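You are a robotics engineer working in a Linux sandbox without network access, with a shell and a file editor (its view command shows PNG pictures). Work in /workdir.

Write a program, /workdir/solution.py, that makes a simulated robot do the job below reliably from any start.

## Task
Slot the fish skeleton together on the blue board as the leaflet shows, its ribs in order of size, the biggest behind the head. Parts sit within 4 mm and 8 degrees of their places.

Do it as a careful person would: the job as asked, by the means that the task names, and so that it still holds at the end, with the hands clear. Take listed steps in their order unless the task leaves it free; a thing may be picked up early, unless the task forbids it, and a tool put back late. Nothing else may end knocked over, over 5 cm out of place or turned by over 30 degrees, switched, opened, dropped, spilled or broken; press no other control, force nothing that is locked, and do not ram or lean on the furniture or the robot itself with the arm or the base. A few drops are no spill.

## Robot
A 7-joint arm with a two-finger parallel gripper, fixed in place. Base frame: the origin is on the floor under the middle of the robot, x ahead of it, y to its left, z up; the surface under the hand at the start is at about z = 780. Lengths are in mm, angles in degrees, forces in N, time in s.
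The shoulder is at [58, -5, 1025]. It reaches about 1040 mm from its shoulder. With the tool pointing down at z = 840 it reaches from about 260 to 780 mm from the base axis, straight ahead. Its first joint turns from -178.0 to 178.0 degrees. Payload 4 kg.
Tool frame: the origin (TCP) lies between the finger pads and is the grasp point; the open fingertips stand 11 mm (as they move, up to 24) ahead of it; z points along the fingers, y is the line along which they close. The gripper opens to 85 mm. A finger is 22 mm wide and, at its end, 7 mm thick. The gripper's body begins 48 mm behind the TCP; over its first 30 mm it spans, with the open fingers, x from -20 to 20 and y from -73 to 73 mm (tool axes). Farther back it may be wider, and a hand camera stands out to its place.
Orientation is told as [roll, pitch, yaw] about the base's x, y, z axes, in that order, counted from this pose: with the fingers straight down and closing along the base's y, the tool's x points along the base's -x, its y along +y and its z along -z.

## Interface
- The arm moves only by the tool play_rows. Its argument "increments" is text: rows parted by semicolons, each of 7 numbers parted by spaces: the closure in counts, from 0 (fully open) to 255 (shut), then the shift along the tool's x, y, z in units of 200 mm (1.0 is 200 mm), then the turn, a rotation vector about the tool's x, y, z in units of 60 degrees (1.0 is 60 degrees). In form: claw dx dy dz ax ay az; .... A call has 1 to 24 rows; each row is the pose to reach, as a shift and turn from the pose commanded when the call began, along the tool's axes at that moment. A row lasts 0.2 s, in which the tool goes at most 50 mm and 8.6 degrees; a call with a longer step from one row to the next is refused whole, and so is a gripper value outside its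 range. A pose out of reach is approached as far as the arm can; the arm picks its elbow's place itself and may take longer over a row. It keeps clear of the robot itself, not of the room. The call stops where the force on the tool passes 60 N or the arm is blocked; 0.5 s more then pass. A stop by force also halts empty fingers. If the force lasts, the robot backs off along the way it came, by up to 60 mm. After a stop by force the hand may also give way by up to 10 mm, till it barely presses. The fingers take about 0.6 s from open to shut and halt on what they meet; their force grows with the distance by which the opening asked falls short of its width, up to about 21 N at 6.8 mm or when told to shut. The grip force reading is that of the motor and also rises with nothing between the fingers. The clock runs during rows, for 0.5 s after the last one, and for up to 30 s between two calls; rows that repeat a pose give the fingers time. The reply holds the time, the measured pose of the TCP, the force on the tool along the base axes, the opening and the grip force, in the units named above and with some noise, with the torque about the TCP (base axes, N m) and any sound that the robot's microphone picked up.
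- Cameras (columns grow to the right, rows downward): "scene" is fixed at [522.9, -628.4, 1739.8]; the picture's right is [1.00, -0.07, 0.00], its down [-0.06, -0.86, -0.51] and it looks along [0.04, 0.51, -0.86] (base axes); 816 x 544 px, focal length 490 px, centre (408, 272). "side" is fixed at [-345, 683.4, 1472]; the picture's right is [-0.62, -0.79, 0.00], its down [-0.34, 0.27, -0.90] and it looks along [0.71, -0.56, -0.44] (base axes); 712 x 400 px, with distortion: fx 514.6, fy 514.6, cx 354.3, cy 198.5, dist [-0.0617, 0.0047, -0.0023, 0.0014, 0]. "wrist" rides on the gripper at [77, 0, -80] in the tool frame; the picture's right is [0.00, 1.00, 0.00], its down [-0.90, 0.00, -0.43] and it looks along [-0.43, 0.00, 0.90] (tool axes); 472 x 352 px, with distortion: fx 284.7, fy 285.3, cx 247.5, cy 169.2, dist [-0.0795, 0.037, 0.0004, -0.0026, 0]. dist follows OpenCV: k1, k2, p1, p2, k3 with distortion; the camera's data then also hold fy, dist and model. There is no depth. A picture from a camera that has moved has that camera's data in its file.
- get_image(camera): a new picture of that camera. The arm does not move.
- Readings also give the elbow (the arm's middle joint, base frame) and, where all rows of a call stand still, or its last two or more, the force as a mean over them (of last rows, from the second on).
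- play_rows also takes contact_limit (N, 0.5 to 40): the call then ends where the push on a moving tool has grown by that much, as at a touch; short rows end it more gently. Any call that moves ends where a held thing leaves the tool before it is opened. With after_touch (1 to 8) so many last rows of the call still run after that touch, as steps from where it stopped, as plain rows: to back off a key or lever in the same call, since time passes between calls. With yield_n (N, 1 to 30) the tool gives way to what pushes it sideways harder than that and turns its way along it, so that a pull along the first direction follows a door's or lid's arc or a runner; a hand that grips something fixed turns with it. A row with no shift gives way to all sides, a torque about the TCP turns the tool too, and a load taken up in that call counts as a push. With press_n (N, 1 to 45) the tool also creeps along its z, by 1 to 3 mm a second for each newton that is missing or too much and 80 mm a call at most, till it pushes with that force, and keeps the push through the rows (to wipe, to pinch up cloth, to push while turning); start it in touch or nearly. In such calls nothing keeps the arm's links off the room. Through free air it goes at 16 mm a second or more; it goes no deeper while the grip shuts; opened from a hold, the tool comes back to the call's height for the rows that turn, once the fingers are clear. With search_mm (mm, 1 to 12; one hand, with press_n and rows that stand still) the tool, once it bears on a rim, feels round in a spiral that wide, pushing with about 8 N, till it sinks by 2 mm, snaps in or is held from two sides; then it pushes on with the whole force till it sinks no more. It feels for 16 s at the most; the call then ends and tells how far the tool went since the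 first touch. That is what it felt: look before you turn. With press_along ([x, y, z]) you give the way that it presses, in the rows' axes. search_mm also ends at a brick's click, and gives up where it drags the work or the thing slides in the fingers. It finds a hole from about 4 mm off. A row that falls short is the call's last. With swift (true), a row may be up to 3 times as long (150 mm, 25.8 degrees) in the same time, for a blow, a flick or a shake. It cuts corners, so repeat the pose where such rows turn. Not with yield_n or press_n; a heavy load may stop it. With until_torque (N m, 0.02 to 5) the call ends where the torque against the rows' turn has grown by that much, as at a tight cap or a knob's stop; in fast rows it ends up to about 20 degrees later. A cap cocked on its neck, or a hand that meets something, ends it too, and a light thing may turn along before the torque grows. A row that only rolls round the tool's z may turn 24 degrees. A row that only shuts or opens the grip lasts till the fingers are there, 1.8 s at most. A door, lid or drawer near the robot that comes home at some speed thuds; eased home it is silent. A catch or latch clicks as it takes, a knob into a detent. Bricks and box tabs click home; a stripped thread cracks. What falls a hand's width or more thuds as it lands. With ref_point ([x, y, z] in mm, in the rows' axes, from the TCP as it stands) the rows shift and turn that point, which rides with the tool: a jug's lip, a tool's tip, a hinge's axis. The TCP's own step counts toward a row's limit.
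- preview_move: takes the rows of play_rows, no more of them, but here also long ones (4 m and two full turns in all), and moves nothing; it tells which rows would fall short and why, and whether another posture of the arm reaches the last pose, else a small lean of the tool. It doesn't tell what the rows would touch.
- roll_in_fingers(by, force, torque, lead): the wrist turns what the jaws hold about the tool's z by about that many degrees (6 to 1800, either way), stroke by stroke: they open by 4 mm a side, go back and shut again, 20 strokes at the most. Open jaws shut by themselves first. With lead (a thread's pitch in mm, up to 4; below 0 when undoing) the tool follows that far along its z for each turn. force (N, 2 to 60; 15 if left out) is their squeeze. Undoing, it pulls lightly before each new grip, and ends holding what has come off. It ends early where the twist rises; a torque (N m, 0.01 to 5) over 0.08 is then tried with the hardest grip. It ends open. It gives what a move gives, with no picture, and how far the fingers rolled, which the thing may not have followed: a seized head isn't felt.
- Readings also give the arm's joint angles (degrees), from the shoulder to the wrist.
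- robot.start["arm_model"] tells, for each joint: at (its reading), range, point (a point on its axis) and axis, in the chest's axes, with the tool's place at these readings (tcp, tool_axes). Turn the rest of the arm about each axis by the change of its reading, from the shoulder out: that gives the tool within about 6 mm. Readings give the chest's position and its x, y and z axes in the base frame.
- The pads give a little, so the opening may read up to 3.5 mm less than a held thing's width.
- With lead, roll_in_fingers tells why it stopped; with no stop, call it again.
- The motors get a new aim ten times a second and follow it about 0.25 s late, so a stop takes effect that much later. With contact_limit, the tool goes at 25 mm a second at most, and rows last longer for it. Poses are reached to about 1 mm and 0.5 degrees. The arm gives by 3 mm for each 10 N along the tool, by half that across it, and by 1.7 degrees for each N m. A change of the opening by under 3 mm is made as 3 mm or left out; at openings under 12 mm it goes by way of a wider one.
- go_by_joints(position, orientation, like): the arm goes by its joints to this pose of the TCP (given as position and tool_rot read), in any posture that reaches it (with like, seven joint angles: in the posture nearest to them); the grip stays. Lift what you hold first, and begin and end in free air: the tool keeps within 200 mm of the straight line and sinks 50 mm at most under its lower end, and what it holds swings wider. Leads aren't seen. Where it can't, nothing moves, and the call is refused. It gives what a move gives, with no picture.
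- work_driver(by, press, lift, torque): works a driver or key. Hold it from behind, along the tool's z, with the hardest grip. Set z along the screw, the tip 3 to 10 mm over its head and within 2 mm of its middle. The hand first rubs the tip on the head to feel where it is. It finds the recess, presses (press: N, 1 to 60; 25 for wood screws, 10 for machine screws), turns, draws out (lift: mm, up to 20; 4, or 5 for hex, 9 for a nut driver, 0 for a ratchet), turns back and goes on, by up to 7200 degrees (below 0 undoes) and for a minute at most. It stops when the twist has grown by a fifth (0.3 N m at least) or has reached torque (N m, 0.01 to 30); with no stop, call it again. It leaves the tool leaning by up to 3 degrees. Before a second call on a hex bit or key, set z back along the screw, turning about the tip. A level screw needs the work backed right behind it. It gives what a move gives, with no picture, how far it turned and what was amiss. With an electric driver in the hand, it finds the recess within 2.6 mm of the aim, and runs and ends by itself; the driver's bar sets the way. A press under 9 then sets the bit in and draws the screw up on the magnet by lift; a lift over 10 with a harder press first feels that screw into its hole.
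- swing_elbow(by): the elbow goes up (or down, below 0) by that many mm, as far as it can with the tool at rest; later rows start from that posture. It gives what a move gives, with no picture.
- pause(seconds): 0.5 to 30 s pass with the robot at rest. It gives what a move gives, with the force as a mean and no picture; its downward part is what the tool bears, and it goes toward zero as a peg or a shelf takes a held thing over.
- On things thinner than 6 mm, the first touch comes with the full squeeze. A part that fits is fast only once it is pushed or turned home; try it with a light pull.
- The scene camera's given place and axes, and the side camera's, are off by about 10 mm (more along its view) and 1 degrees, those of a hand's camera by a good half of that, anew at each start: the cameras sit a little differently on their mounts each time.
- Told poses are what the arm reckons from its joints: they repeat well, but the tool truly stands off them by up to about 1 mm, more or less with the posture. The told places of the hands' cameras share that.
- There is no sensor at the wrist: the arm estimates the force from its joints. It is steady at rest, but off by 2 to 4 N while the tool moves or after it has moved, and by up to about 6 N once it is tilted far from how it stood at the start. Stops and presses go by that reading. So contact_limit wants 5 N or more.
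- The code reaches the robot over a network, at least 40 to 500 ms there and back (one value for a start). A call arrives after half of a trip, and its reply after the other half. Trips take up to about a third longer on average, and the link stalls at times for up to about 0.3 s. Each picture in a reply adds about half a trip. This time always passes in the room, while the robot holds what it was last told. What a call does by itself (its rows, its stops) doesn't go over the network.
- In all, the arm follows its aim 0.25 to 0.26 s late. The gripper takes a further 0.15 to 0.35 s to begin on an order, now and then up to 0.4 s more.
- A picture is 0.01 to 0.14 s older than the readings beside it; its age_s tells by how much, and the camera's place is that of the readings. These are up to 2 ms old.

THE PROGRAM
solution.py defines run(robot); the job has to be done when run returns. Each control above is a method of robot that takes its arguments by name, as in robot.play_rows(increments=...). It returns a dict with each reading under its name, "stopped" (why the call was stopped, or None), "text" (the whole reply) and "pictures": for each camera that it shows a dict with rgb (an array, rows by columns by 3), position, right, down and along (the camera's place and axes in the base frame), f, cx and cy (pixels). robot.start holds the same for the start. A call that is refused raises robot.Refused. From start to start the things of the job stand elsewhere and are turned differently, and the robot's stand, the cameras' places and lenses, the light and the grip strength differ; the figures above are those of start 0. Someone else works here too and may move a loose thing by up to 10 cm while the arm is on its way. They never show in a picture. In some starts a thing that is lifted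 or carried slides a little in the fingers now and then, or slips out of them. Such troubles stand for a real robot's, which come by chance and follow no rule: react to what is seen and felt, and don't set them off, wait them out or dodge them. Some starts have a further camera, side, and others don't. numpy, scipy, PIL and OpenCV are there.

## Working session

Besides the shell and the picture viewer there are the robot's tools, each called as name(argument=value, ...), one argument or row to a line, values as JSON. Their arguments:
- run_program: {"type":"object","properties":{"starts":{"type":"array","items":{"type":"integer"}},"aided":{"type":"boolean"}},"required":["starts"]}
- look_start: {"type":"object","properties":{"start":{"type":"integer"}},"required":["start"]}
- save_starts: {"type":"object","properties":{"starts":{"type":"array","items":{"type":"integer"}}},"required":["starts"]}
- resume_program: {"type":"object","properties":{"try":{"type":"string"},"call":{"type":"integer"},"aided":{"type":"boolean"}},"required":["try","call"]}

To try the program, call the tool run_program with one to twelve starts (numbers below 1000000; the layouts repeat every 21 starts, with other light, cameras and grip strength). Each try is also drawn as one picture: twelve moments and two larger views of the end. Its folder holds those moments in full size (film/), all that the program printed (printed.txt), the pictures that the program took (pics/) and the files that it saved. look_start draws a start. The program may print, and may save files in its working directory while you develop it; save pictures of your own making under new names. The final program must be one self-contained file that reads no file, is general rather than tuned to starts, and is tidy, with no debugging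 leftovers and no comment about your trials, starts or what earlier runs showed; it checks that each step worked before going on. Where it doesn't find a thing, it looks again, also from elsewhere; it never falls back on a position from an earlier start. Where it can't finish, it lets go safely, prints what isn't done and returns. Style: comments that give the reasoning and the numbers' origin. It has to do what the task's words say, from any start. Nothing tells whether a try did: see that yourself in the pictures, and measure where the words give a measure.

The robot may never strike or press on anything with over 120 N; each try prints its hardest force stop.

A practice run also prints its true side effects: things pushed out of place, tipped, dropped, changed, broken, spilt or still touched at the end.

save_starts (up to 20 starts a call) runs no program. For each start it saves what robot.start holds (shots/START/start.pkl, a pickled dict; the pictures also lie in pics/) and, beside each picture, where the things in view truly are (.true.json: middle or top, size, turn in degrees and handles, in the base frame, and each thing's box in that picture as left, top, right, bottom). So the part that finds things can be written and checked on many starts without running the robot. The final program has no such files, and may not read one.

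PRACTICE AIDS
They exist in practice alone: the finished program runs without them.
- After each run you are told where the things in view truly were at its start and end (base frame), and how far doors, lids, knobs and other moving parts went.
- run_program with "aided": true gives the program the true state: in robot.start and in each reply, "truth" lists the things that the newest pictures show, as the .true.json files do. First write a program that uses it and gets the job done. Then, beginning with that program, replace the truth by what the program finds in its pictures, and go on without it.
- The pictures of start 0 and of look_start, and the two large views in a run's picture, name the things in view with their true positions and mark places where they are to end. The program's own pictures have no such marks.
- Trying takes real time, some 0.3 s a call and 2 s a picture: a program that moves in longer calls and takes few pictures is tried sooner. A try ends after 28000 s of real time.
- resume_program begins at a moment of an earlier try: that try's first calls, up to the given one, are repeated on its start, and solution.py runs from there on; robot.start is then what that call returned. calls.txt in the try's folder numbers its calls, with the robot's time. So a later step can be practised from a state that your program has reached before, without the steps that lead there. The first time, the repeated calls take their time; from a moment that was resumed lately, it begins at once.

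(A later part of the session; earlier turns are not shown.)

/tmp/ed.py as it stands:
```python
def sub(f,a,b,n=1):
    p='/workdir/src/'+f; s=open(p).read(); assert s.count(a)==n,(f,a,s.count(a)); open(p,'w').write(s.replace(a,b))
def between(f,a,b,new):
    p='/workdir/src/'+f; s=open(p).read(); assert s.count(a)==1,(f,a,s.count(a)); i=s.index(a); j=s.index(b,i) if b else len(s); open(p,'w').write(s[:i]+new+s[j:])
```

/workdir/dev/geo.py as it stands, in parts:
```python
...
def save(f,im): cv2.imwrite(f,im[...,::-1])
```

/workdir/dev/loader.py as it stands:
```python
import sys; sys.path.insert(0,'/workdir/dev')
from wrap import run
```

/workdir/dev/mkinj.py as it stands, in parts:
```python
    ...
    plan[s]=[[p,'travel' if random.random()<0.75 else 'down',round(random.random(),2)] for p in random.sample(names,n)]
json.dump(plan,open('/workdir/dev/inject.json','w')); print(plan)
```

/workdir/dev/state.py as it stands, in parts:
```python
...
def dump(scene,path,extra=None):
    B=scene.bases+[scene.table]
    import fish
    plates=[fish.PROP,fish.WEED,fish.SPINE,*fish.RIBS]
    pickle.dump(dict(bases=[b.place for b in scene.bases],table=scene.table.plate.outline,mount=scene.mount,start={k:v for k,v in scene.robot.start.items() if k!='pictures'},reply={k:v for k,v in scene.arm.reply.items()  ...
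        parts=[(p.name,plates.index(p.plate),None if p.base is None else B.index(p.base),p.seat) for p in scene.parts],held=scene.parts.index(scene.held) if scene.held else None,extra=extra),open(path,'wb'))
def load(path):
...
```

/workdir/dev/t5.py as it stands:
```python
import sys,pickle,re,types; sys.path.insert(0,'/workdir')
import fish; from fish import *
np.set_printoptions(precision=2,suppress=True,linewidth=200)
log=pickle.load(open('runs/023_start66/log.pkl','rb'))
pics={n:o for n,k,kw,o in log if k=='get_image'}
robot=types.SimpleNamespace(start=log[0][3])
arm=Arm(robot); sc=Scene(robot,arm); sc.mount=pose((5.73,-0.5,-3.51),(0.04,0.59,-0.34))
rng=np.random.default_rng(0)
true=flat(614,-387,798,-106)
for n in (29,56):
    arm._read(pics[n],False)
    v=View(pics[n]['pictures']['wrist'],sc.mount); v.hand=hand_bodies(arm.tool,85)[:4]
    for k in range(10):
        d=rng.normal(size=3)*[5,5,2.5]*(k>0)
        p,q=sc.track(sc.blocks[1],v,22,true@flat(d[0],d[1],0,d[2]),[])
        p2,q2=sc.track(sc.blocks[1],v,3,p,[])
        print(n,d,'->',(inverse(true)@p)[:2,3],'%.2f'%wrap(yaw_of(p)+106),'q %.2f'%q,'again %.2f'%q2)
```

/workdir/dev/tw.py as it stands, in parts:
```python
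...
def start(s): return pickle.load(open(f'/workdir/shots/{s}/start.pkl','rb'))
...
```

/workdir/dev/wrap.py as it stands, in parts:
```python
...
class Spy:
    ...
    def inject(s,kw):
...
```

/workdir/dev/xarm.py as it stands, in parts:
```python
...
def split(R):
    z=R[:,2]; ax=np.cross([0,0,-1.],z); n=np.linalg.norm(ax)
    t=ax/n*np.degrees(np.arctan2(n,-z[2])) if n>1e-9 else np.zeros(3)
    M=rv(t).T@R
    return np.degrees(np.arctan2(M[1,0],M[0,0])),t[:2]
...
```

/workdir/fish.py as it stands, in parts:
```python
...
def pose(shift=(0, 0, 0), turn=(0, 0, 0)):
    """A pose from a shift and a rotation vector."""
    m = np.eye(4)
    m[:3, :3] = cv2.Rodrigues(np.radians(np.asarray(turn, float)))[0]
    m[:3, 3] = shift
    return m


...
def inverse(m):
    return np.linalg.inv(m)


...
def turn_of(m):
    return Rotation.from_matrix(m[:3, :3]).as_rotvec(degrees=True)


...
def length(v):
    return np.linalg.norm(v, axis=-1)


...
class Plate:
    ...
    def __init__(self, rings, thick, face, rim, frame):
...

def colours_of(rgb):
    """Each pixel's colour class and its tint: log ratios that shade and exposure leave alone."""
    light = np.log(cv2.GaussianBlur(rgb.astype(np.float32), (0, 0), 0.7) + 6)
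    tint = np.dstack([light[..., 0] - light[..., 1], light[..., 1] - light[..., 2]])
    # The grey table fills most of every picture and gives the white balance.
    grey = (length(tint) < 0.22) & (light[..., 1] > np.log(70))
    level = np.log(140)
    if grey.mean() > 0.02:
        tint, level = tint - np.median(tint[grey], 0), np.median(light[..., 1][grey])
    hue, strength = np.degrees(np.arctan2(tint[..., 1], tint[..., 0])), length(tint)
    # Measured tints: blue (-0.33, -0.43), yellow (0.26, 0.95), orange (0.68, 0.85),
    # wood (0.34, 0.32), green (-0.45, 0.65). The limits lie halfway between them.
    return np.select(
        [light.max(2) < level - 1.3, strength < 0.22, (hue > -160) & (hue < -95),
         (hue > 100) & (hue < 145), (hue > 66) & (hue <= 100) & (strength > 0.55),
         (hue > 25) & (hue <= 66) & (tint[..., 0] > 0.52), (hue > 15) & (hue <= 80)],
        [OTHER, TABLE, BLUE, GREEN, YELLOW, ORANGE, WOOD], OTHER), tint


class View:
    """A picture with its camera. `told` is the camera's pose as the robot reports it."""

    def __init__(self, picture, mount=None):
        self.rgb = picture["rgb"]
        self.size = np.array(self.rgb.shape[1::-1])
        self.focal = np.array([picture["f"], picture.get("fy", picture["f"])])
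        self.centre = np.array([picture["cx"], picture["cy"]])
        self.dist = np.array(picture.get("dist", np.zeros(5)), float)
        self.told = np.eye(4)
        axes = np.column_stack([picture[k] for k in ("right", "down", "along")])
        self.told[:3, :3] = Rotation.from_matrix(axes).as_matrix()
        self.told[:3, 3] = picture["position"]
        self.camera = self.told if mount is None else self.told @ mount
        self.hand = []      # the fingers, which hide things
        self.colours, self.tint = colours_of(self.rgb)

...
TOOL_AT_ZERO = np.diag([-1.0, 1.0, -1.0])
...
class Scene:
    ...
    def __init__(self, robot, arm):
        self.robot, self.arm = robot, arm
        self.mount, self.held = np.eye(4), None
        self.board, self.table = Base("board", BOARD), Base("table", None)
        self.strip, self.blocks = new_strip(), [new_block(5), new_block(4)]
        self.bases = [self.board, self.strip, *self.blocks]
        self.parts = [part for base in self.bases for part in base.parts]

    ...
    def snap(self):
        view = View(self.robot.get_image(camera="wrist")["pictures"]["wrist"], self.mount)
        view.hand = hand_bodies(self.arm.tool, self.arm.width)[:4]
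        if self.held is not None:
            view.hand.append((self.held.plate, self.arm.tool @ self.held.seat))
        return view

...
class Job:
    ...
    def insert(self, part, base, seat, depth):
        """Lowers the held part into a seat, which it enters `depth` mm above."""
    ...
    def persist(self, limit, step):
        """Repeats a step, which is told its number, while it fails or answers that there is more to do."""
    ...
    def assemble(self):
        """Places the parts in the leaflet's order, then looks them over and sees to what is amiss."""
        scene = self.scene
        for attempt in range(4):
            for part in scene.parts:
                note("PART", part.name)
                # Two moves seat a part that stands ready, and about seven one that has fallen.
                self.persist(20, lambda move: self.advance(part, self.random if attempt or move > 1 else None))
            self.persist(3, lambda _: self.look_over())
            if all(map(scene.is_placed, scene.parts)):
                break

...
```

```bash
cd /workdir && sed -i 's/arm._read(pics\[n\],False)/arm._read(log[n-1][3],False)/' dev/t5.py && python3 dev/t5.py
```

```text
29 [ 0. -0.  0.] -> [-0.03  3.  ] 0.25 q 0.52 again 0.52
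29 [ 0.52 -2.68  0.9 ] -> [-0.03  3.  ] 0.25 q 0.52 again 0.52
29 [ 6.52  4.74 -1.76] -> [-0.03  3.  ] 0.25 q 0.52 again 0.52
29 [-6.33 -3.12  0.1 ] -> [-0.03  3.  ] 0.25 q 0.52 again 0.52
29 [-11.63  -1.09  -3.11] -> [-0.03  3.  ] 0.25 q 0.52 again 0.52
29 [-3.66 -2.72 -0.79] -> [-0.03  3.  ] 0.25 q 0.52 again 0.52
29 [ 2.06  5.21 -0.32] -> [-0.03  3.  ] 0.25 q 0.52 again 0.52
29 [ 6.83 -3.33  0.88] -> [-0.03  3.  ] 0.25 q 0.52 again 0.52
29 [ 4.52  0.47 -1.86] -> [-0.03  3.  ] 0.25 q 0.52 again 0.52
29 [-4.61 -2.29  0.55] -> [-0.03  3.  ] 0.25 q 0.52 again 0.52
56 [-0. -0. -0.] -> [-0.32  1.38] 0.25 q 0.81 again 0.81
56 [2.7  1.07 0.89] -> [-0.32  1.38] 0.25 q 0.81 again 0.81
56 [-3.27 -0.65  1.96] -> [-0.32  1.38] 0.25 q 0.81 again 0.81
56 [ 7.47 -6.3   3.78] -> [-0.32  1.38] 0.25 q 0.81 again 0.81
56 [6.73 3.91 0.66] -> [-0.32  1.38] 0.25 q 0.81 again 0.81
56 [-1.57  7.29  4.9 ] -> [-0.32  1.38] 0.25 q 0.81 again 0.81
56 [9.01 6.58 0.89] -> [-0.32  1.38] 0.25 q 0.81 again 0.81
56 [-6.04 -0.02  1.64] -> [-0.32  1.38] 0.25 q 0.81 again 0.81
56 [-6.44  1.98  1.07] -> [-0.32  1.38] 0.25 q 0.81 again 0.81
56 [ 3.48 -5.92 -1.65] -> [-0.32  1.38] 0.25 q 0.81 again 0.81
```

```bash
cd /workdir && cat > dev/t6.py <<'EOF'
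import sys,pickle,re,types,glob; sys.path.insert(0,'/workdir')
import fish; from fish import *
np.set_printoptions(precision=2,suppress=True,linewidth=200)
log=pickle.load(open('runs/023_start66/log.pkl','rb'))
for n in (28,55):
    o=log[n][3]; print(n,log[n][1],o['position'],o['tool_rot'],o['joint angles'],o['time_s'], log[n][2]['increments'].count(';')+1)
    print(log[n+1][3]['text'][:300])
    T=pose(o['position']); T[:3,:3]=Rotation.from_euler('xyz',o['tool_rot'],degrees=True).as_matrix()@TOOL_AT_ZERO
    v=View(log[n+1][3]['pictures']['wrist']); m=inverse(T)@v.told; print(m[:3,3],turn_of(m))
D=[]
for n,k,kw,o in log:
    if k=='get_image' and 'position' in log[n-1][3]:
        p=log[n-1][3]; T=pose(p['position']); T[:3,:3]=Rotation.from_euler('xyz',p['tool_rot'],degrees=True).as_matrix()@TOOL_AT_ZERO
        m=inverse(T)@View(o['pictures']['wrist']).told; D.append(np.r_[m[:3,3],turn_of(m)])
D=np.array(D); print(np.median(D,0),D.std(0),np.abs(D-np.median(D,0)).max(0))
EOF
python3 dev/t6.py
```

```text
28 play_rows [629.1, -381.6, 1025.3] [-0.1, 12.0, 146.1] [-32.2, 46.7, 5.3, 40.5, -4.3, 80.9, 1.8] 63.8 14
taken
[ 77.64  -0.8  -79.39] [-19.94 -19.87  88.41]
55 play_rows [629.6, -381.5, 1024.7] [-0.1, 12.1, 146.1] [-32.0, 46.7, 5.9, 40.8, -4.8, 80.6, 2.1] 119.3 13
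taken
[ 76.79  -0.46 -78.75] [-19.91 -19.94  88.38]
[ 77.06  -0.13 -78.75 -19.96 -19.95  88.42] [0.35 0.29 0.19 0.05 0.06 0.04] [1.14 0.91 0.67 0.14 0.17 0.14]
```

save_starts(
  starts=[200,201,202,203,204,205,206,207,208,209,210,211,212,213,214,215,216,217,218,219],
)

```text
shots/200: start.pkl, pics/000_scene.true.json, pics/000_wrist.true.json, pics/000_side.true.json
shots/201: start.pkl, pics/000_scene.true.json, pics/000_wrist.true.json, pics/000_side.true.json
shots/202: start.pkl, pics/000_scene.true.json, pics/000_wrist.true.json, pics/000_side.true.json
shots/203: start.pkl, pics/000_scene.true.json, pics/000_wrist.true.json, pics/000_side.true.json
shots/204: start.pkl, pics/000_scene.true.json, pics/000_wrist.true.json, pics/000_side.true.json
shots/205: start.pkl, pics/000_scene.true.json, pics/000_wrist.true.json, pics/000_side.true.json
shots/206: start.pkl, pics/000_scene.true.json, pics/000_wrist.true.json, pics/000_side.true.json
shots/207: start.pkl, pics/000_scene.true.json, pics/000_wrist.true.json, pics/000_side.true.json
shots/208: start.pkl, pics/000_scene.true.json, pics/000_wrist.true.json, pics/000_side.true.json
shots/209: start.pkl, pics/000_scene.true.json, pics/000_wrist.true.json, pics/000_side.true.json
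shots/210: start.pkl, pics/000_scene.true.json, pics/000_wrist.true.json, pics/000_side.true.json
shots/211: start.pkl, pics/000_scene.true.json, pics/000_wrist.true.json, pics/000_side.true.json
shots/212: start.pkl, pics/000_scene.true.json, pics/000_wrist.true.json, pics/000_side.true.json
shots/213: start.pkl, pics/000_scene.true.json, pics/000_wrist.true.json, pics/000_side.true.json
shots/214: start.pkl, pics/000_scene.true.json, pics/000_wrist.true.json, pics/000_side.true.json
shots/215: start.pkl, pics/000_scene.true.json, pics/000_wrist.true.json, pics/000_side.true.json
shots/216: start.pkl, pics/000_scene.true.json, pics/000_wrist.true.json, pics/000_side.true.json
shots/217: start.pkl, pics/000_scene.true.json, pics/000_wrist.true.json, pics/000_side.true.json
shots/218: start.pkl, pics/000_scene.true.json, pics/000_wrist.true.json, pics/000_side.true.json
shots/219: start.pkl, pics/000_scene.true.json, pics/000_wrist.true.json, pics/000_side.true.json
```

save_starts(
  starts=[220,221,222,223,224,225,226,227,228,229,230,231,232,233,234,235,236,237,238,239],
)

```text
shots/220: start.pkl, pics/000_scene.true.json, pics/000_wrist.true.json, pics/000_side.true.json
shots/221: start.pkl, pics/000_scene.true.json, pics/000_wrist.true.json, pics/000_side.true.json
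shots/222: start.pkl, pics/000_scene.true.json, pics/000_wrist.true.json, pics/000_side.true.json
shots/223: start.pkl, pics/000_scene.true.json, pics/000_wrist.true.json, pics/000_side.true.json
shots/224: start.pkl, pics/000_scene.true.json, pics/000_wrist.true.json, pics/000_side.true.json
shots/225: start.pkl, pics/000_scene.true.json, pics/000_wrist.true.json, pics/000_side.true.json
shots/226: start.pkl, pics/000_scene.true.json, pics/000_wrist.true.json, pics/000_side.true.json
shots/227: start.pkl, pics/000_scene.true.json, pics/000_wrist.true.json, pics/000_side.true.json
shots/228: start.pkl, pics/000_scene.true.json, pics/000_wrist.true.json, pics/000_side.true.json
shots/229: start.pkl, pics/000_scene.true.json, pics/000_wrist.true.json, pics/000_side.true.json
shots/230: start.pkl, pics/000_scene.true.json, pics/000_wrist.true.json, pics/000_side.true.json
shots/231: start.pkl, pics/000_scene.true.json, pics/000_wrist.true.json, pics/000_side.true.json
shots/232: start.pkl, pics/000_scene.true.json, pics/000_wrist.true.json, pics/000_side.true.json
shots/233: start.pkl, pics/000_scene.true.json, pics/000_wrist.true.json, pics/000_side.true.json
shots/234: start.pkl, pics/000_scene.true.json, pics/000_wrist.true.json, pics/000_side.true.json
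shots/235: start.pkl, pics/000_scene.true.json, pics/000_wrist.true.json, pics/000_side.true.json
shots/236: start.pkl, pics/000_scene.true.json, pics/000_wrist.true.json, pics/000_side.true.json
shots/237: start.pkl, pics/000_scene.true.json, pics/000_wrist.true.json, pics/000_side.true.json
shots/238: start.pkl, pics/000_scene.true.json, pics/000_wrist.true.json, pics/000_side.true.json
shots/239: start.pkl, pics/000_scene.true.json, pics/000_wrist.true.json, pics/000_side.true.json
```

save_starts(
  starts=[240,241,242,243,244,245,246,247,248,249,250,251,252,253,254,255,256,257,258,259],
)

```text
shots/240: start.pkl, pics/000_scene.true.json, pics/000_wrist.true.json, pics/000_side.true.json
shots/241: start.pkl, pics/000_scene.true.json, pics/000_wrist.true.json, pics/000_side.true.json
shots/242: start.pkl, pics/000_scene.true.json, pics/000_wrist.true.json, pics/000_side.true.json
shots/243: start.pkl, pics/000_scene.true.json, pics/000_wrist.true.json, pics/000_side.true.json
shots/244: start.pkl, pics/000_scene.true.json, pics/000_wrist.true.json, pics/000_side.true.json
shots/245: start.pkl, pics/000_scene.true.json, pics/000_wrist.true.json, pics/000_side.true.json
shots/246: start.pkl, pics/000_scene.true.json, pics/000_wrist.true.json, pics/000_side.true.json
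shots/247: start.pkl, pics/000_scene.true.json, pics/000_wrist.true.json, pics/000_side.true.json
shots/248: start.pkl, pics/000_scene.true.json, pics/000_wrist.true.json, pics/000_side.true.json
shots/249: start.pkl, pics/000_scene.true.json, pics/000_wrist.true.json, pics/000_side.true.json
shots/250: start.pkl, pics/000_scene.true.json, pics/000_wrist.true.json, pics/000_side.true.json
shots/251: start.pkl, pics/000_scene.true.json, pics/000_wrist.true.json, pics/000_side.true.json
shots/252: start.pkl, pics/000_scene.true.json, pics/000_wrist.true.json, pics/000_side.true.json
shots/253: start.pkl, pics/000_scene.true.json, pics/000_wrist.true.json, pics/000_side.true.json
shots/254: start.pkl, pics/000_scene.true.json, pics/000_wrist.true.json, pics/000_side.true.json
shots/255: start.pkl, pics/000_scene.true.json, pics/000_wrist.true.json, pics/000_side.true.json
shots/256: start.pkl, pics/000_scene.true.json, pics/000_wrist.true.json, pics/000_side.true.json
shots/257: start.pkl, pics/000_scene.true.json, pics/000_wrist.true.json, pics/000_side.true.json
shots/258: start.pkl, pics/000_scene.true.json, pics/000_wrist.true.json, pics/000_side.true.json
shots/259: start.pkl, pics/000_scene.true.json, pics/000_wrist.true.json, pics/000_side.true.json
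```

save_starts(
  starts=[260,261,262,263,264,265,266,267,268,269,270,271,272,273,274,275,276,277,278,279],
)

```text
shots/260: start.pkl, pics/000_scene.true.json, pics/000_wrist.true.json, pics/000_side.true.json
shots/261: start.pkl, pics/000_scene.true.json, pics/000_wrist.true.json, pics/000_side.true.json
shots/262: start.pkl, pics/000_scene.true.json, pics/000_wrist.true.json, pics/000_side.true.json
shots/263: start.pkl, pics/000_scene.true.json, pics/000_wrist.true.json, pics/000_side.true.json
shots/264: start.pkl, pics/000_scene.true.json, pics/000_wrist.true.json, pics/000_side.true.json
shots/265: start.pkl, pics/000_scene.true.json, pics/000_wrist.true.json, pics/000_side.true.json
shots/266: start.pkl, pics/000_scene.true.json, pics/000_wrist.true.json, pics/000_side.true.json
shots/267: start.pkl, pics/000_scene.true.json, pics/000_wrist.true.json, pics/000_side.true.json
shots/268: start.pkl, pics/000_scene.true.json, pics/000_wrist.true.json, pics/000_side.true.json
shots/269: start.pkl, pics/000_scene.true.json, pics/000_wrist.true.json, pics/000_side.true.json
shots/270: start.pkl, pics/000_scene.true.json, pics/000_wrist.true.json, pics/000_side.true.json
shots/271: start.pkl, pics/000_scene.true.json, pics/000_wrist.true.json, pics/000_side.true.json
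shots/272: start.pkl, pics/000_scene.true.json, pics/000_wrist.true.json, pics/000_side.true.json
shots/273: start.pkl, pics/000_scene.true.json, pics/000_wrist.true.json, pics/000_side.true.json
shots/274: start.pkl, pics/000_scene.true.json, pics/000_wrist.true.json, pics/000_side.true.json
shots/275: start.pkl, pics/000_scene.true.json, pics/000_wrist.true.json, pics/000_side.true.json
shots/276: start.pkl, pics/000_scene.true.json, pics/000_wrist.true.json, pics/000_side.true.json
shots/277: start.pkl, pics/000_scene.true.json, pics/000_wrist.true.json, pics/000_side.true.json
shots/278: start.pkl, pics/000_scene.true.json, pics/000_wrist.true.json, pics/000_side.true.json
shots/279: start.pkl, pics/000_scene.true.json, pics/000_wrist.true.json, pics/000_side.true.json
```

```bash
cd /workdir && cat > dev/cams.py <<'EOF'
import sys,glob,json,re; sys.path.insert(0,'/workdir')
import numpy as np, cv2
from PIL import Image
def stats(path):
    rgb=np.array(Image.open(path).convert('RGB')).astype(np.float32); j=json.load(open(path[:-4]+'.json'))
    light=np.log(cv2.GaussianBlur(rgb,(0,0),1.5)+6); tint=np.dstack([light[...,0]-light[...,1],light[...,1]-light[...,2]])
    grey=(np.linalg.norm(tint,axis=2)<0.3)&(light[...,1]>np.log(60)); grey=cv2.erode(grey.astype(np.uint8),np.ones((9,9)))>0
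    g=rgb.mean(2); hp=g-cv2.GaussianBlur(g,(0,0),1.5)
    noise=1.48*np.median(np.abs(hp[grey])); level=np.median(g[grey]); t=np.median(tint[grey],0)
    def grad(s):
        b=cv2.GaussianBlur(g,(0,0),s); return np.hypot(cv2.Sobel(b,5,1,0),cv2.Sobel(b,5,0,1))
    g1,g2=grad(0.5),grad(2.0); m=(g2>np.percentile(g2[230:],98.5)); m[:230]=False
    return level,noise,t[0],t[1],np.median(g1[m]/g2[m]),j.get('f',0),grey.mean(),rgb.shape[1]
rows={}
for p in glob.glob('shots/2[0-9][0-9]/pics/000_wrist.png'): rows[int(p.split('/')[1])]=stats(p)
old={}
for p in glob.glob('runs/0[12]*_start*/pics/000_wrist.png'): old[int(re.search(r'start(\d+)',p).group(1))]=stats(p)
names='level noise t0 t1 sharp f grey w'.split()
for k,n in enumerate(names):
    s=sorted(rows,key=lambda r:rows[r][k]); o=sorted(old,key=lambda r:old[r][k])
    f=lambda d,L:' '.join('%d:%.3g'%(r,d[r][k]) for r in L)
    print('%-6s'%n,f(rows,s[:3]),'..',f(rows,s[-3:]),'| run',f(old,o[:2]),'..',f(old,o[-2:]))
print(len(rows),len(old))
EOF
python3 dev/cams.py
```

```text
level  259:98.3 256:99.3 262:99.7 .. 205:158 212:170 233:172 | run 16:93.7 109:100 .. 102:166 9:166
noise  260:0.536 225:0.578 261:0.597 .. 221:2.08 229:2.09 249:2.14 | run 111:0.598 47:0.613 .. 100:2.13 0:2.13
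t0     241:-0.221 238:-0.138 279:-0.0936 .. 201:0.0285 225:0.0376 259:0.0873 | run 50:-0.111 63:-0.09 .. 13:-0.00565 54:0.0162
t1     241:-0.0341 204:-0.033 238:-0.0192 .. 277:0.113 264:0.12 207:0.204 | run 110:-0.0208 5:-0.00186 .. 66:0.108 16:0.119
sharp  268:1.68 231:1.72 228:1.73 .. 273:2.28 267:2.28 216:2.29 | run 10:1.62 105:1.66 .. 19:2.31 57:2.33
f      219:285 256:285 248:285 .. 240:285 247:285 241:285 | run 12:285 109:285 .. 107:285 65:285
grey   220:0.463 228:0.465 273:0.473 .. 227:0.732 235:0.739 208:0.742 | run 30:0.492 104:0.497 .. 15:0.704 11:0.706
w      219:472 256:472 248:472 .. 240:472 247:472 241:472 | run 12:472 109:472 .. 107:472 65:472
80 48
```

```bash
cd /workdir && python3 - <<'EOF'
import sys; sys.path.insert(0,'/workdir')
from fish import *
from PIL import Image
pal=np.array([(0,0,255),(255,255,0),(255,100,0),(200,160,120),(0,200,0),(150,150,150),(0,0,0)],np.uint8)
top=[];bot=[]
for s in (241,207,259,238):
    rgb=np.array(Image.open('shots/%d/pics/000_wrist.png'%s).convert('RGB')); top.append(rgb); bot.append(pal[colours_of(rgb)[0]])
Image.fromarray(np.vstack([np.hstack(top),np.hstack(bot)])).resize((1416,528)).save('/tmp/p.png')
import glob
for run in ('024_start100','024_start110','021_start50'):
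    T=[]
    for p in sorted(glob.glob('runs/%s/pics/*_wrist.png'%run)):
        rgb=np.array(Image.open(p).convert('RGB')); light=np.log(cv2.GaussianBlur(rgb.astype(np.float32),(0,0),0.7)+6)
        tint=np.dstack([light[...,0]-light[...,1],light[...,1]-light[...,2]]); g=(length(tint)<0.22)&(light[...,1]>np.log(70))
        T.append(np.r_[np.median(tint[g],0),np.exp(np.median(light[...,1][g])),g.mean()])
    T=np.array(T); print(run,len(T),'first',T[0].round(2),'min',T.min(0).round(2),'med',np.median(T,0).round(2),'max',T.max(0).round(2))
EOF
```

```text
024_start100 77 first [-3.0000e-02  5.0000e-02  1.3846e+02  5.8000e-01] min [-3.0000e-02  4.0000e-02  1.1908e+02  4.1000e-01] med [-3.000e-02  5.000e-02  1.427e+02  5.200e-01] max [-1.0000e-02  6.0000e-02  1.6129e+02  7.1000e-01]
024_start110 82 first [-8.000e-02 -2.000e-02  1.464e+02  6.500e-01] min [-8.000e-02 -3.000e-02  1.269e+02  3.100e-01] med [-7.0000e-02 -2.0000e-02  1.4379e+02  5.2000e-01] max [-7.000e-02 -2.000e-02  1.577e+02  7.400e-01]
021_start50 114 first [-1.100e-01  1.000e-02  1.349e+02  6.500e-01] min [-1.100e-01 -1.000e-02  1.176e+02  2.500e-01] med [-1.0000e-01  1.0000e-02  1.3833e+02  5.2000e-01] max [-7.0000e-02  2.0000e-02  1.5678e+02  7.5000e-01]
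```

View /tmp/p.png

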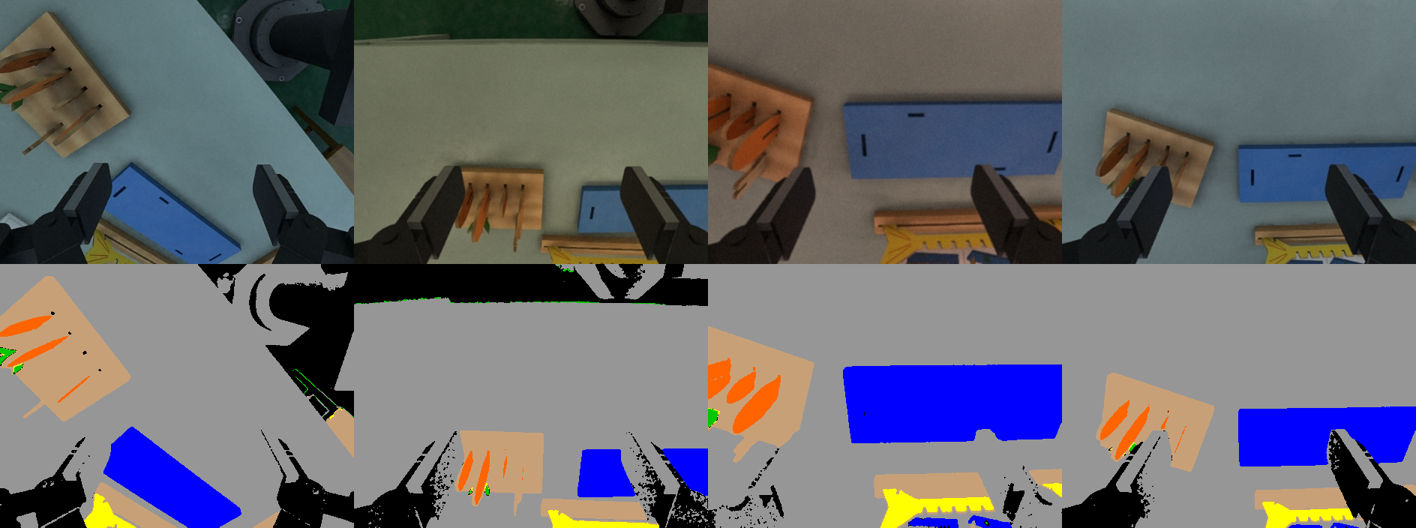

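```bash
cd /workdir && cat > /tmp/e3.py <<'EOF'
import sys; sys.path.insert(0,'/workdir/dev')
from ed import *
between('30_view.py','def colours_of(rgb):','    hue, strength','''def tints_of(rgb):
    """The logarithm of each pixel's light, and its tint: log ratios that shade and exposure leave alone."""
    light = np.log(cv2.GaussianBlur(rgb.astype(np.float32), (0, 0), 0.7) + 6)
    return light, np.dstack([light[..., 0] - light[..., 1], light[..., 1] - light[..., 2]])


def colour_cast(rgb):
    """The tint of the grey table, from a view so wide that most of its bright pixels are table."""
    light, tint = tints_of(rgb)
    return np.median(tint[light[..., 1] >= np.median(light[..., 1])], 0)


def colours_of(rgb, white):
    """Each pixel's colour class and its tint against the table's, which is about `white`."""
    light, tint = tints_of(rgb)
    level = np.percentile(light[..., 1], 75)
    # The table gives each picture its white balance; the fingers are grey too, but not half as bright.
    grey = (length(tint - white) < 0.2) & (light[..., 1] > level - np.log(2))
    if grey.mean() > 0.02:
        white, level = np.median(tint[grey], 0), np.median(light[..., 1][grey])
    tint = tint - white
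''')
sub('30_view.py','def __init__(self, picture, mount=None):','def __init__(self, picture, mount, white):')
sub('30_view.py','self.camera = self.told if mount is None else self.told @ mount','self.camera = self.told @ mount')
sub('30_view.py','colours_of(self.rgb)','colours_of(self.rgb, white)')
sub('55_scene.py','''        view = View(self.robot.get_image(camera="wrist")["pictures"]["wrist"], self.mount)
''','''        picture = self.robot.get_image(camera="wrist")["pictures"]["wrist"]
        if self.white is None:      # the first picture is the survey's wide view of the table's middle
            self.white = colour_cast(picture["rgb"])
        view = View(picture, self.mount, self.white)
''')
sub('55_scene.py','self.mount, self.held = np.eye(4), None','self.mount, self.white, self.held = np.eye(4), None, None')
sub('60_job.py','''                # Two moves seat a part that stands ready, and about seven one that has fallen.
                self.persist(20,''','''                # Two moves seat a part that stands ready; one that has fallen takes about four a try.
                self.persist(36,''')
EOF
python3 /tmp/e3.py && ./build.sh && cat > dev/t7.py <<'EOF'
import sys,glob,importlib.util; sys.path.insert(0,'/workdir')
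import fish,numpy as np
from PIL import Image
sp=importlib.util.spec_from_file_location('old','/workdir/solution_v3.py'); old=importlib.util.module_from_spec(sp); sp.loader.exec_module(old)
np.set_printoptions(precision=3,suppress=True)
for run in sorted(glob.glob('runs/02[34]_*')):
    P=sorted(glob.glob(run+'/pics/*_wrist.png'))[1:]; I=lambda p:np.array(Image.open(p).convert('RGB'))
    w=fish.colour_cast(I(P[0])); d=[];dt=[]
    for p in P[::3]:
        rgb=I(p); a,ta=old.colours_of(rgb); b,tb=fish.colours_of(rgb,w); d.append((a!=b).mean()); dt.append(np.abs(ta-tb).max())
    rgb=I(P[0]); ref=(fish.tints_of(rgb)[1]-fish.colours_of(rgb,w)[1])[0,0]
    print(run[5:],w,ref,'changed max %.4f tint %.4f'%(max(d),max(dt)))
EOF
python3 dev/t7.py
```

```text
023_start55 [-0.065  0.07 ] [-0.064  0.071] changed max 0.0006 tint 0.0003
023_start63 [-0.089 -0.001] [-0.087  0.   ] changed max 0.0008 tint 0.0008
023_start64 [-0.034  0.077] [-0.032  0.079] changed max 0.0018 tint 0.0007
023_start65 [-0.041  0.038] [-0.041  0.038] changed max 0.0032 tint 0.0008
023_start66 [-0.037  0.115] [-0.035  0.116] changed max 0.0006 tint 0.0003
023_start67 [-0.046  0.069] [-0.044  0.07 ] changed max 0.0013 tint 0.0003
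024_start100 [-0.03   0.049] [-0.028  0.051] changed max 0.0003 tint 0.0002
024_start101 [-0.066  0.027] [-0.066  0.029] changed max 0.0012 tint 0.0002
024_start102 [-0.06   0.057] [-0.058  0.059] changed max 0.0008 tint 0.0003
024_start103 [-0.077  0.064] [-0.076  0.065] changed max 0.0065 tint 0.0006
024_start104 [-0.018  0.08 ] [-0.017  0.083] changed max 0.0009 tint 0.0004
024_start105 [-0.04   0.061] [-0.038  0.062] changed max 0.0026 tint 0.0003
024_start106 [-0.048  0.049] [-0.046  0.051] changed max 0.0009 tint 0.0002
024_start107 [-0.029  0.089] [-0.028  0.089] changed max 0.0015 tint 0.0004
024_start108 [-0.032  0.05 ] [-0.031  0.051] changed max 0.0159 tint 0.0004
024_start109 [-0.026  0.044] [-0.025  0.045] changed max 0.0045 tint 0.0009
024_start110 [-0.076 -0.023] [-0.075 -0.022] changed max 0.0011 tint 0.0003
024_start111 [-0.054  0.071] [-0.052  0.071] changed max 0.0021 tint 0.0002
```

```bash
cd /workdir && cp dev/loader.py solution.py && python3 - <<'EOF'
import json
p={'241':[['prop','travel',0.6]],'207':[['seaweed','travel',0.55]],'259':[['prop','travel',0.15]],'249':[['rib 7','travel',0.7]],
   '268':[['seaweed','travel',0.9]],'233':[['rib 5','travel',0.95]],'256':[['rib 9','down',0.3]],'238':[['backbone','travel',0.4]]}
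json.dump(p,open('/workdir/dev/inject.json','w'))
EOF
```

```text
(no output)
```

run_program(
  starts=[241,207,259,249,268,233,256,238],
  aided=true,
)

```text
start 241: the program ran to its end; ended at 818 s after 571 calls; force stops 0; side effects: fs rib1 is still touched; picture: runs/029_start241/film.png
truly, at the start (base frame, mm): fish backbone middle [554.0, -531.0, 838.0], turned -134.0 degrees; fish rib middle [632.0, -73.0, 833.0], turned -130.0 degrees; fish rib middle [607.0, -102.0, 855.0], turned -130.0 degrees; fish rib middle [583.0, -131.0, 819.0], turned -130.0 degrees; fish rib middle [558.0, -160.0, 842.0], turned -130.0 degrees; fish rib middle [534.0, -189.0, 828.0], turned -130.0 degrees; forked prop middle [674.0, -150.0, 829.0], turned -130.0 degrees; plywood seaweed middle [620.0, -215.0, 821.0], turned -130.0 degrees; fish rib middle [117.0, -622.0, 846.0], turned -147.0 degrees; fish rib middle [85.0, -643.0, 823.0], turned -147.0 degrees; fish rib middle [53.0, -663.0, 851.0], turned -147.0 degrees; fish rib middle [21.0, -684.0, 837.0], turned -147.0 degrees; forked prop middle [151.0, -697.0, 829.0], turned -147.0 degrees; plywood seaweed middle [80.0, -744.0, 821.0], turned -147.0 degrees; slotted block middle [86.0, -680.0, 789.0], turned -147.0 degrees; blue display board middle [412.0, -482.0, 789.0], turned -135.0 degrees
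truly, at the end (base frame, mm): fish backbone middle [416.0, -476.0, 879.0], turned -135.0 degrees; fish rib middle [632.0, -73.0, 833.0], turned -130.0 degrees; fish rib middle [917.0, -511.0, 1371.0], turned 166.0 degrees; fish rib middle [583.0, -131.0, 819.0], turned -130.0 degrees; fish rib middle [558.0, -160.0, 842.0], turned -130.0 degrees; fish rib middle [533.0, -189.0, 828.0], turned -130.0 degrees; forked prop middle [525.0, -369.0, 829.0], turned -135.0 degrees; plywood seaweed middle [323.0, -495.0, 821.0], turned 44.0 degrees; fish rib middle [117.0, -622.0, 846.0], turned -147.0 degrees; fish rib middle [85.0, -643.0, 823.0], turned -147.0 degrees; fish rib middle [53.0, -663.0, 851.0], turned -147.0 degrees; fish rib middle [21.0, -684.0, 837.0], turned -147.0 degrees; forked prop middle [300.0, -590.0, 829.0], turned -135.0 degrees; plywood seaweed middle [502.0, -464.0, 821.0], turned -135.0 degrees
Stopped: the robot refused a move: it found no way there; nothing moved.
Setting the rib 1 down right here: the robot refused a move: it found no way there; nothing moved.
The hand isn't clear: the robot refused a move: row 6 steps farther than a row can; nothing moved.
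Not in place: rib 1, rib 2, rib 3, rib 4, rib 5, rib 6, rib 7, rib 8, rib 9.

start 207: the program ran to its end; ended at 735 s after 364 calls; force stops 0; side effects: none; picture: runs/029_start207/film.png
truly, at the start (base frame, mm): fish backbone middle [718.0, -167.0, 838.0], turned -94.0 degrees; fish rib middle [566.0, 301.0, 833.0], turned -100.0 degrees; fish rib middle [559.0, 264.0, 855.0], turned -100.0 degrees; fish rib middle [552.0, 226.0, 819.0], turned -100.0 degrees; fish rib middle [546.0, 189.0, 842.0], turned -100.0 degrees; fish rib middle [539.0, 151.0, 828.0], turned -100.0 degrees; forked prop middle [641.0, 256.0, 829.0], turned -100.0 degrees; plywood seaweed middle [626.0, 172.0, 821.0], turned -100.0 degrees; fish rib middle [520.0, -417.0, 846.0], turned -92.0 degrees; fish rib middle [519.0, -455.0, 823.0], turned -92.0 degrees; fish rib middle [518.0, -493.0, 851.0], turned -92.0 degrees; fish rib middle [517.0, -531.0, 837.0], turned -92.0 degrees; forked prop middle [602.0, -431.0, 829.0], turned -92.0 degrees; plywood seaweed middle [599.0, -516.0, 821.0], turned -92.0 degrees; slotted block middle [550.0, -475.0, 789.0], turned -92.0 degrees
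truly, at the end (base frame, mm): fish backbone middle [582.0, -95.0, 879.0], turned -90.0 degrees; fish rib middle [582.0, -129.0, 878.0], turned -90.0 degrees; fish rib middle [582.0, 6.0, 878.0], turned -90.0 degrees; fish rib middle [581.0, -210.0, 878.0], turned -90.0 degrees; fish rib middle [582.0, -75.0, 878.0], turned -90.0 degrees; fish rib middle [582.0, -156.0, 878.0], turned -90.0 degrees; forked prop middle [582.0, 58.0, 829.0], turned -90.0 degrees; plywood seaweed middle [530.0, -175.0, 821.0], turned -90.0 degrees; fish rib middle [582.0, -48.0, 878.0], turned -90.0 degrees; fish rib middle [582.0, -183.0, 878.0], turned -90.0 degrees; fish rib middle [582.0, -21.0, 878.0], turned -90.0 degrees; fish rib middle [582.0, -102.0, 878.0], turned -90.0 degrees; forked prop middle [582.0, -258.0, 829.0], turned -90.0 degrees; plywood seaweed middle [634.0, -26.0, 821.0], turned -90.0 degrees; blue display board middle [582.0, -100.0, 789.0], turned -90.0 degrees; grooved strip middle [718.0, -172.0, 789.0], turned -94.0 degrees
The skeleton is complete.

start 259: the program ran to its end; ended at 789 s after 341 calls; force stops 0; side effects: none; picture: runs/029_start259/film.png
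truly, at the start (base frame, mm): fish backbone middle [819.0, 59.0, 838.0], turned -90.0 degrees; fish rib middle [536.0, 390.0, 833.0], turned -83.0 degrees; fish rib middle [541.0, 352.0, 855.0], turned -83.0 degrees; fish rib middle [545.0, 315.0, 819.0], turned -83.0 degrees; fish rib middle [550.0, 277.0, 842.0], turned -83.0 degrees; fish rib middle [554.0, 239.0, 828.0], turned -83.0 degrees; forked prop middle [621.0, 369.0, 829.0], turned -83.0 degrees; plywood seaweed middle [631.0, 285.0, 821.0], turned -83.0 degrees; fish rib middle [591.0, -291.0, 846.0], turned -112.0 degrees; fish rib middle [577.0, -327.0, 823.0], turned -112.0 degrees; fish rib middle [563.0, -362.0, 851.0], turned -112.0 degrees; fish rib middle [549.0, -397.0, 837.0], turned -112.0 degrees; forked prop middle [663.0, -333.0, 829.0], turned -112.0 degrees; plywood seaweed middle [631.0, -412.0, 821.0], turned -112.0 degrees; blue display board middle [632.0, 0.0, 789.0], turned -90.0 degrees; slotted block middle [600.0, -356.0, 789.0], turned -112.0 degrees
truly, at the end (base frame, mm): fish backbone middle [633.0, 5.0, 879.0], turned -90.0 degrees; fish rib middle [633.0, -29.0, 878.0], turned -90.0 degrees; fish rib middle [632.0, 106.0, 878.0], turned -90.0 degrees; fish rib middle [633.0, -110.0, 878.0], turned -90.0 degrees; fish rib middle [632.0, 25.0, 878.0], turned -90.0 degrees; fish rib middle [633.0, -56.0, 878.0], turned -90.0 degrees; forked prop middle [632.0, 158.0, 829.0], turned -90.0 degrees; plywood seaweed middle [580.0, -75.0, 821.0], turned 90.0 degrees; fish rib middle [632.0, 52.0, 878.0], turned -90.0 degrees; fish rib middle [633.0, -83.0, 878.0], turned -90.0 degrees; fish rib middle [632.0, 79.0, 878.0], turned -90.0 degrees; fish rib middle [633.0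, -2.0, 878.0], turned -90.0 degrees; forked prop middle [632.0, -158.0, 829.0], turned -90.0 degrees; plywood seaweed middle [684.0, 75.0, 821.0], turned 90.0 degrees; blue display board middle [632.0, 0.0, 789.0], turned -90.0 degrees; grooved strip middle [821.0, 55.0, 789.0], turned -90.0 degrees
The skeleton is complete.

start 249: the program ran to its end; ended at 802 s after 396 calls; force stops 0; side effects: none; picture: runs/029_start249/film.png
truly, at the start (base frame, mm): fish backbone middle [718.0, -167.0, 838.0], turned -94.0 degrees; fish rib middle [566.0, 301.0, 833.0], turned -100.0 degrees; fish rib middle [559.0, 264.0, 855.0], turned -100.0 degrees; fish rib middle [552.0, 226.0, 819.0], turned -100.0 degrees; fish rib middle [546.0, 189.0, 842.0], turned -100.0 degrees; fish rib middle [539.0, 151.0, 828.0], turned -100.0 degrees; forked prop middle [641.0, 256.0, 829.0], turned -100.0 degrees; plywood seaweed middle [626.0, 172.0, 821.0], turned -100.0 degrees; fish rib middle [520.0, -417.0, 846.0], turned -92.0 degrees; fish rib middle [519.0, -455.0, 823.0], turned -92.0 degrees; fish rib middle [518.0, -493.0, 851.0], turned -92.0 degrees; fish rib middle [517.0, -531.0, 837.0], turned -92.0 degrees; forked prop middle [602.0, -431.0, 829.0], turned -92.0 degrees; plywood seaweed middle [599.0, -516.0, 821.0], turned -92.0 degrees; slotted block middle [550.0, -475.0, 789.0], turned -92.0 degrees
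truly, at the end (base frame, mm): fish backbone middle [582.0, -95.0, 879.0], turned -90.0 degrees; fish rib middle [582.0, -129.0, 878.0], turned -90.0 degrees; fish rib middle [582.0, 6.0, 878.0], turned -90.0 degrees; fish rib middle [582.0, -210.0, 878.0], turned -90.0 degrees; fish rib middle [582.0, -75.0, 878.0], turned -90.0 degrees; fish rib middle [582.0, -156.0, 878.0], turned -90.0 degrees; forked prop middle [582.0, 58.0, 829.0], turned -90.0 degrees; plywood seaweed middle [530.0, -175.0, 821.0], turned 90.0 degrees; fish rib middle [582.0, -48.0, 878.0], turned -90.0 degrees; fish rib middle [582.0, -183.0, 878.0], turned -90.0 degrees; fish rib middle [582.0, -21.0, 878.0], turned -90.0 degrees; fish rib middle [582.0, -102.0, 878.0], turned -90.0 degrees; forked prop middle [582.0, -258.0, 829.0], turned -90.0 degrees; plywood seaweed middle [634.0, -25.0, 821.0], turned -90.0 degrees; blue display board middle [582.0, -100.0, 789.0], turned -90.0 degrees; grooved strip middle [717.0, -172.0, 789.0], turned -94.0 degrees
The skeleton is complete.

start 268: the program ran to its end; ended at 986 s after 409 calls; force stops 0; side effects: none; picture: runs/029_start268/film.png
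truly, at the start (base frame, mm): fish backbone middle [803.0, -141.0, 838.0], turned -105.0 degrees; fish rib middle [617.0, 329.0, 833.0], turned -79.0 degrees; fish rib middle [624.0, 291.0, 855.0], turned -79.0 degrees; fish rib middle [631.0, 254.0, 819.0], turned -79.0 degrees; fish rib middle [638.0, 217.0, 842.0], turned -79.0 degrees; fish rib middle [645.0, 179.0, 828.0], turned -79.0 degrees; forked prop middle [704.0, 313.0, 829.0], turned -79.0 degrees; plywood seaweed middle [719.0, 230.0, 821.0], turned -79.0 degrees; fish rib middle [526.0, -377.0, 846.0], turned -109.0 degrees; fish rib middle [513.0, -413.0, 823.0], turned -109.0 degrees; fish rib middle [501.0, -449.0, 851.0], turned -109.0 degrees; fish rib middle [488.0, -485.0, 837.0], turned -109.0 degrees; forked prop middle [599.0, -415.0, 829.0], turned -109.0 degrees; plywood seaweed middle [571.0, -496.0, 821.0], turned -109.0 degrees; slotted block middle [663.0, 260.0, 789.0], turned -79.0 degrees; blue display board middle [632.0, -100.0, 789.0], turned -90.0 degrees
truly, at the end (base frame, mm): fish backbone middle [633.0, -96.0, 879.0], turned -90.0 degrees; fish rib middle [632.0, -129.0, 878.0], turned -90.0 degrees; fish rib middle [632.0, 5.0, 878.0], turned -90.0 degrees; fish rib middle [633.0, -210.0, 878.0], turned -90.0 degrees; fish rib middle [633.0, -76.0, 878.0], turned -90.0 degrees; fish rib middle [632.0, -156.0, 878.0], turned -90.0 degrees; forked prop middle [632.0, 58.0, 829.0], turned -90.0 degrees; plywood seaweed middle [580.0, -175.0, 821.0], turned 90.0 degrees; fish rib middle [633.0, -49.0, 878.0], turned -90.0 degrees; fish rib middle [633.0, -184.0, 878.0], turned -90.0 degrees; fish rib middle [633.0, -22.0, 878.0], turned -90.0 degrees; fish rib middle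 [632.0, -103.0, 878.0], turned -90.0 degrees; forked prop middle [632.0, -258.0, 829.0], turned -90.0 degrees; plywood seaweed middle [684.0, -25.0, 821.0], turned -90.0 degrees; blue display board middle [632.0, -100.0, 789.0], turned -90.0 degrees; grooved strip middle [805.0, -147.0, 789.0], turned -105.0 degrees
The skeleton is complete.

start 233: the program ran to its end; ended at 783 s after 353 calls; force stops 0; side effects: none; picture: runs/029_start233/film.png
truly, at the start (base frame, mm): fish backbone middle [843.0, 16.0, 838.0], turned -86.0 degrees; fish rib middle [561.0, 394.0, 833.0], turned -64.0 degrees; fish rib middle [577.0, 360.0, 855.0], turned -64.0 degrees; fish rib middle [594.0, 326.0, 819.0], turned -64.0 degrees; fish rib middle [611.0, 292.0, 842.0], turned -64.0 degrees; fish rib middle [628.0, 258.0, 828.0], turned -64.0 degrees; forked prop middle [648.0, 403.0, 829.0], turned -64.0 degrees; plywood seaweed middle [685.0, 326.0, 821.0], turned -64.0 degrees; fish rib middle [513.0, -337.0, 846.0], turned -54.0 degrees; fish rib middle [535.0, -368.0, 823.0], turned -54.0 degrees; fish rib middle [557.0, -399.0, 851.0], turned -54.0 degrees; fish rib middle [579.0, -429.0, 837.0], turned -54.0 degrees; forked prop middle [586.0, -299.0, 829.0], turned -54.0 degrees; plywood seaweed middle [636.0, -368.0, 821.0], turned -54.0 degrees; slotted block middle [623.0, 340.0, 789.0], turned -64.0 degrees
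truly, at the end (base frame, mm): fish backbone middle [682.0, 5.0, 879.0], turned -90.0 degrees; fish rib middle [682.0, -29.0, 878.0], turned -90.0 degrees; fish rib middle [683.0, 106.0, 878.0], turned -90.0 degrees; fish rib middle [682.0, -109.0, 878.0], turned -90.0 degrees; fish rib middle [683.0, 25.0, 878.0], turned -90.0 degrees; fish rib middle [682.0, -56.0, 878.0], turned -90.0 degrees; forked prop middle [683.0, 158.0, 829.0], turned -90.0 degrees; plywood seaweed middle [630.0, -74.0, 821.0], turned 90.0 degrees; fish rib middle [683.0, 52.0, 878.0], turned -90.0 degrees; fish rib middle [682.0, -82.0, 878.0], turned -90.0 degrees; fish rib middle [682.0, 79.0, 878.0], turned -90.0 degrees; fish rib middle [682.0, -2.0, 878.0], turned -90.0 degrees; forked prop middle [681.0, -158.0, 829.0], turned -90.0 degrees; plywood seaweed middle [734.0, 75.0, 821.0], turned 90.0 degrees; blue display board middle [682.0, 0.0, 789.0], turned -90.0 degrees; grooved strip middle [858.0, -20.0, 789.0], turned -90.0 degrees
The skeleton is complete.

start 256: the program ran to its end; ended at 721 s after 365 calls; force stops 0; side effects: none; picture: runs/029_start256/film.png
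truly, at the start (base frame, mm): fish backbone middle [756.0, -35.0, 838.0], turned -86.0 degrees; fish rib middle [584.0, 422.0, 833.0], turned -101.0 degrees; fish rib middle [577.0, 384.0, 855.0], turned -101.0 degrees; fish rib middle [569.0, 347.0, 819.0], turned -101.0 degrees; fish rib middle [562.0, 310.0, 842.0], turned -101.0 degrees; fish rib middle [554.0, 273.0, 828.0], turned -101.0 degrees; forked prop middle [658.0, 375.0, 829.0], turned -101.0 degrees; plywood seaweed middle [642.0, 292.0, 821.0], turned -101.0 degrees; fish rib middle [596.0, -314.0, 846.0], turned -87.0 degrees; fish rib middle [598.0, -352.0, 823.0], turned -87.0 degrees; fish rib middle [600.0, -390.0, 851.0], turned -87.0 degrees; fish rib middle [602.0, -428.0, 837.0], turned -87.0 degrees; forked prop middle [679.0, -322.0, 829.0], turned -87.0 degrees; plywood seaweed middle [683.0, -406.0, 821.0], turned -87.0 degrees; blue display board middle [582.0, 0.0, 789.0], turned -90.0 degrees; grooved strip middle [757.0, -40.0, 789.0], turned -86.0 degrees
truly, at the end (base frame, mm): fish backbone middle [582.0, 5.0, 879.0], turned -90.0 degrees; fish rib middle [582.0, -29.0, 878.0], turned -90.0 degrees; fish rib middle [582.0, 106.0, 878.0], turned -90.0 degrees; fish rib middle [582.0, -110.0, 878.0], turned -90.0 degrees; fish rib middle [582.0, 25.0, 878.0], turned -88.0 degrees; fish rib middle [582.0, -56.0, 878.0], turned -90.0 degrees; forked prop middle [582.0, 158.0, 829.0], turned -90.0 degrees; plywood seaweed middle [530.0, -74.0, 821.0], turned 90.0 degrees; fish rib middle [582.0, 52.0, 878.0], turned -90.0 degrees; fish rib middle [582.0, -83.0, 878.0], turned -90.0 degrees; fish rib middle [582.0, 79.0, 878.0], turned -90.0 degrees; fish rib middle [582.0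, -2.0, 878.0], turned -90.0 degrees; forked prop middle [582.0, -158.0, 829.0], turned -90.0 degrees; plywood seaweed middle [634.0, 75.0, 821.0], turned 90.0 degrees; blue display board middle [582.0, 0.0, 789.0], turned -90.0 degrees; grooved strip middle [756.0, -40.0, 789.0], turned -86.0 degrees
The skeleton is complete.

start 238: the program ran to its end; ended at 379 s after 184 calls; force stops 0; side effects: none; picture: runs/029_start238/film.png
truly, at the start (base frame, mm): fish backbone middle [819.0, 59.0, 838.0], turned -90.0 degrees; fish rib middle [536.0, 390.0, 833.0], turned -83.0 degrees; fish rib middle [541.0, 352.0, 855.0], turned -83.0 degrees; fish rib middle [545.0, 315.0, 819.0], turned -83.0 degrees; fish rib middle [550.0, 277.0, 842.0], turned -83.0 degrees; fish rib middle [554.0, 239.0, 828.0], turned -83.0 degrees; forked prop middle [621.0, 369.0, 829.0], turned -83.0 degrees; plywood seaweed middle [631.0, 285.0, 821.0], turned -83.0 degrees; fish rib middle [591.0, -292.0, 846.0], turned -112.0 degrees; fish rib middle [577.0, -327.0, 823.0], turned -112.0 degrees; fish rib middle [563.0, -362.0, 851.0], turned -112.0 degrees; fish rib middle [549.0, -397.0, 837.0], turned -112.0 degrees; forked prop middle [663.0, -333.0, 829.0], turned -112.0 degrees; plywood seaweed middle [631.0, -412.0, 821.0], turned -112.0 degrees; slotted block middle [599.0, -356.0, 789.0], turned -112.0 degrees; blue display board middle [632.0, 0.0, 789.0], turned -90.0 degrees
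truly, at the end (base frame, mm): fish backbone middle [736.0, 19.0, 794.0], turned -90.0 degrees; fish rib middle [537.0, 390.0, 833.0], turned -83.0 degrees; fish rib middle [541.0, 352.0, 855.0], turned -83.0 degrees; fish rib middle [546.0, 315.0, 819.0], turned -83.0 degrees; fish rib middle [550.0, 277.0, 842.0], turned -83.0 degrees; fish rib middle [555.0, 239.0, 828.0], turned -83.0 degrees; forked prop middle [629.0, -157.0, 830.0], turned -91.0 degrees; plywood seaweed middle [578.0, -74.0, 821.0], turned 89.0 degrees; fish rib middle [591.0, -291.0, 846.0], turned -112.0 degrees; fish rib middle [577.0, -327.0, 823.0], turned -112.0 degrees; fish rib middle [563.0, -362.0, 851.0], turned -112.0 degrees; fish rib middle [549.0, -397.0, 837.0], turned -112.0 degrees; forked prop middle [632.0, 159.0, 830.0], turned -90.0 degrees; plywood seaweed middle [683.0, 75.0, 821.0], turned 90.0 degrees; blue display board middle [631.0, 1.0, 789.0], turned -91.0 degrees; grooved strip middle [822.0, 55.0, 789.0], turned -90.0 degrees
Not in place: backbone, rib 1, rib 2, rib 3, rib 4, rib 5, rib 6, rib 7, rib 8, rib 9.
```

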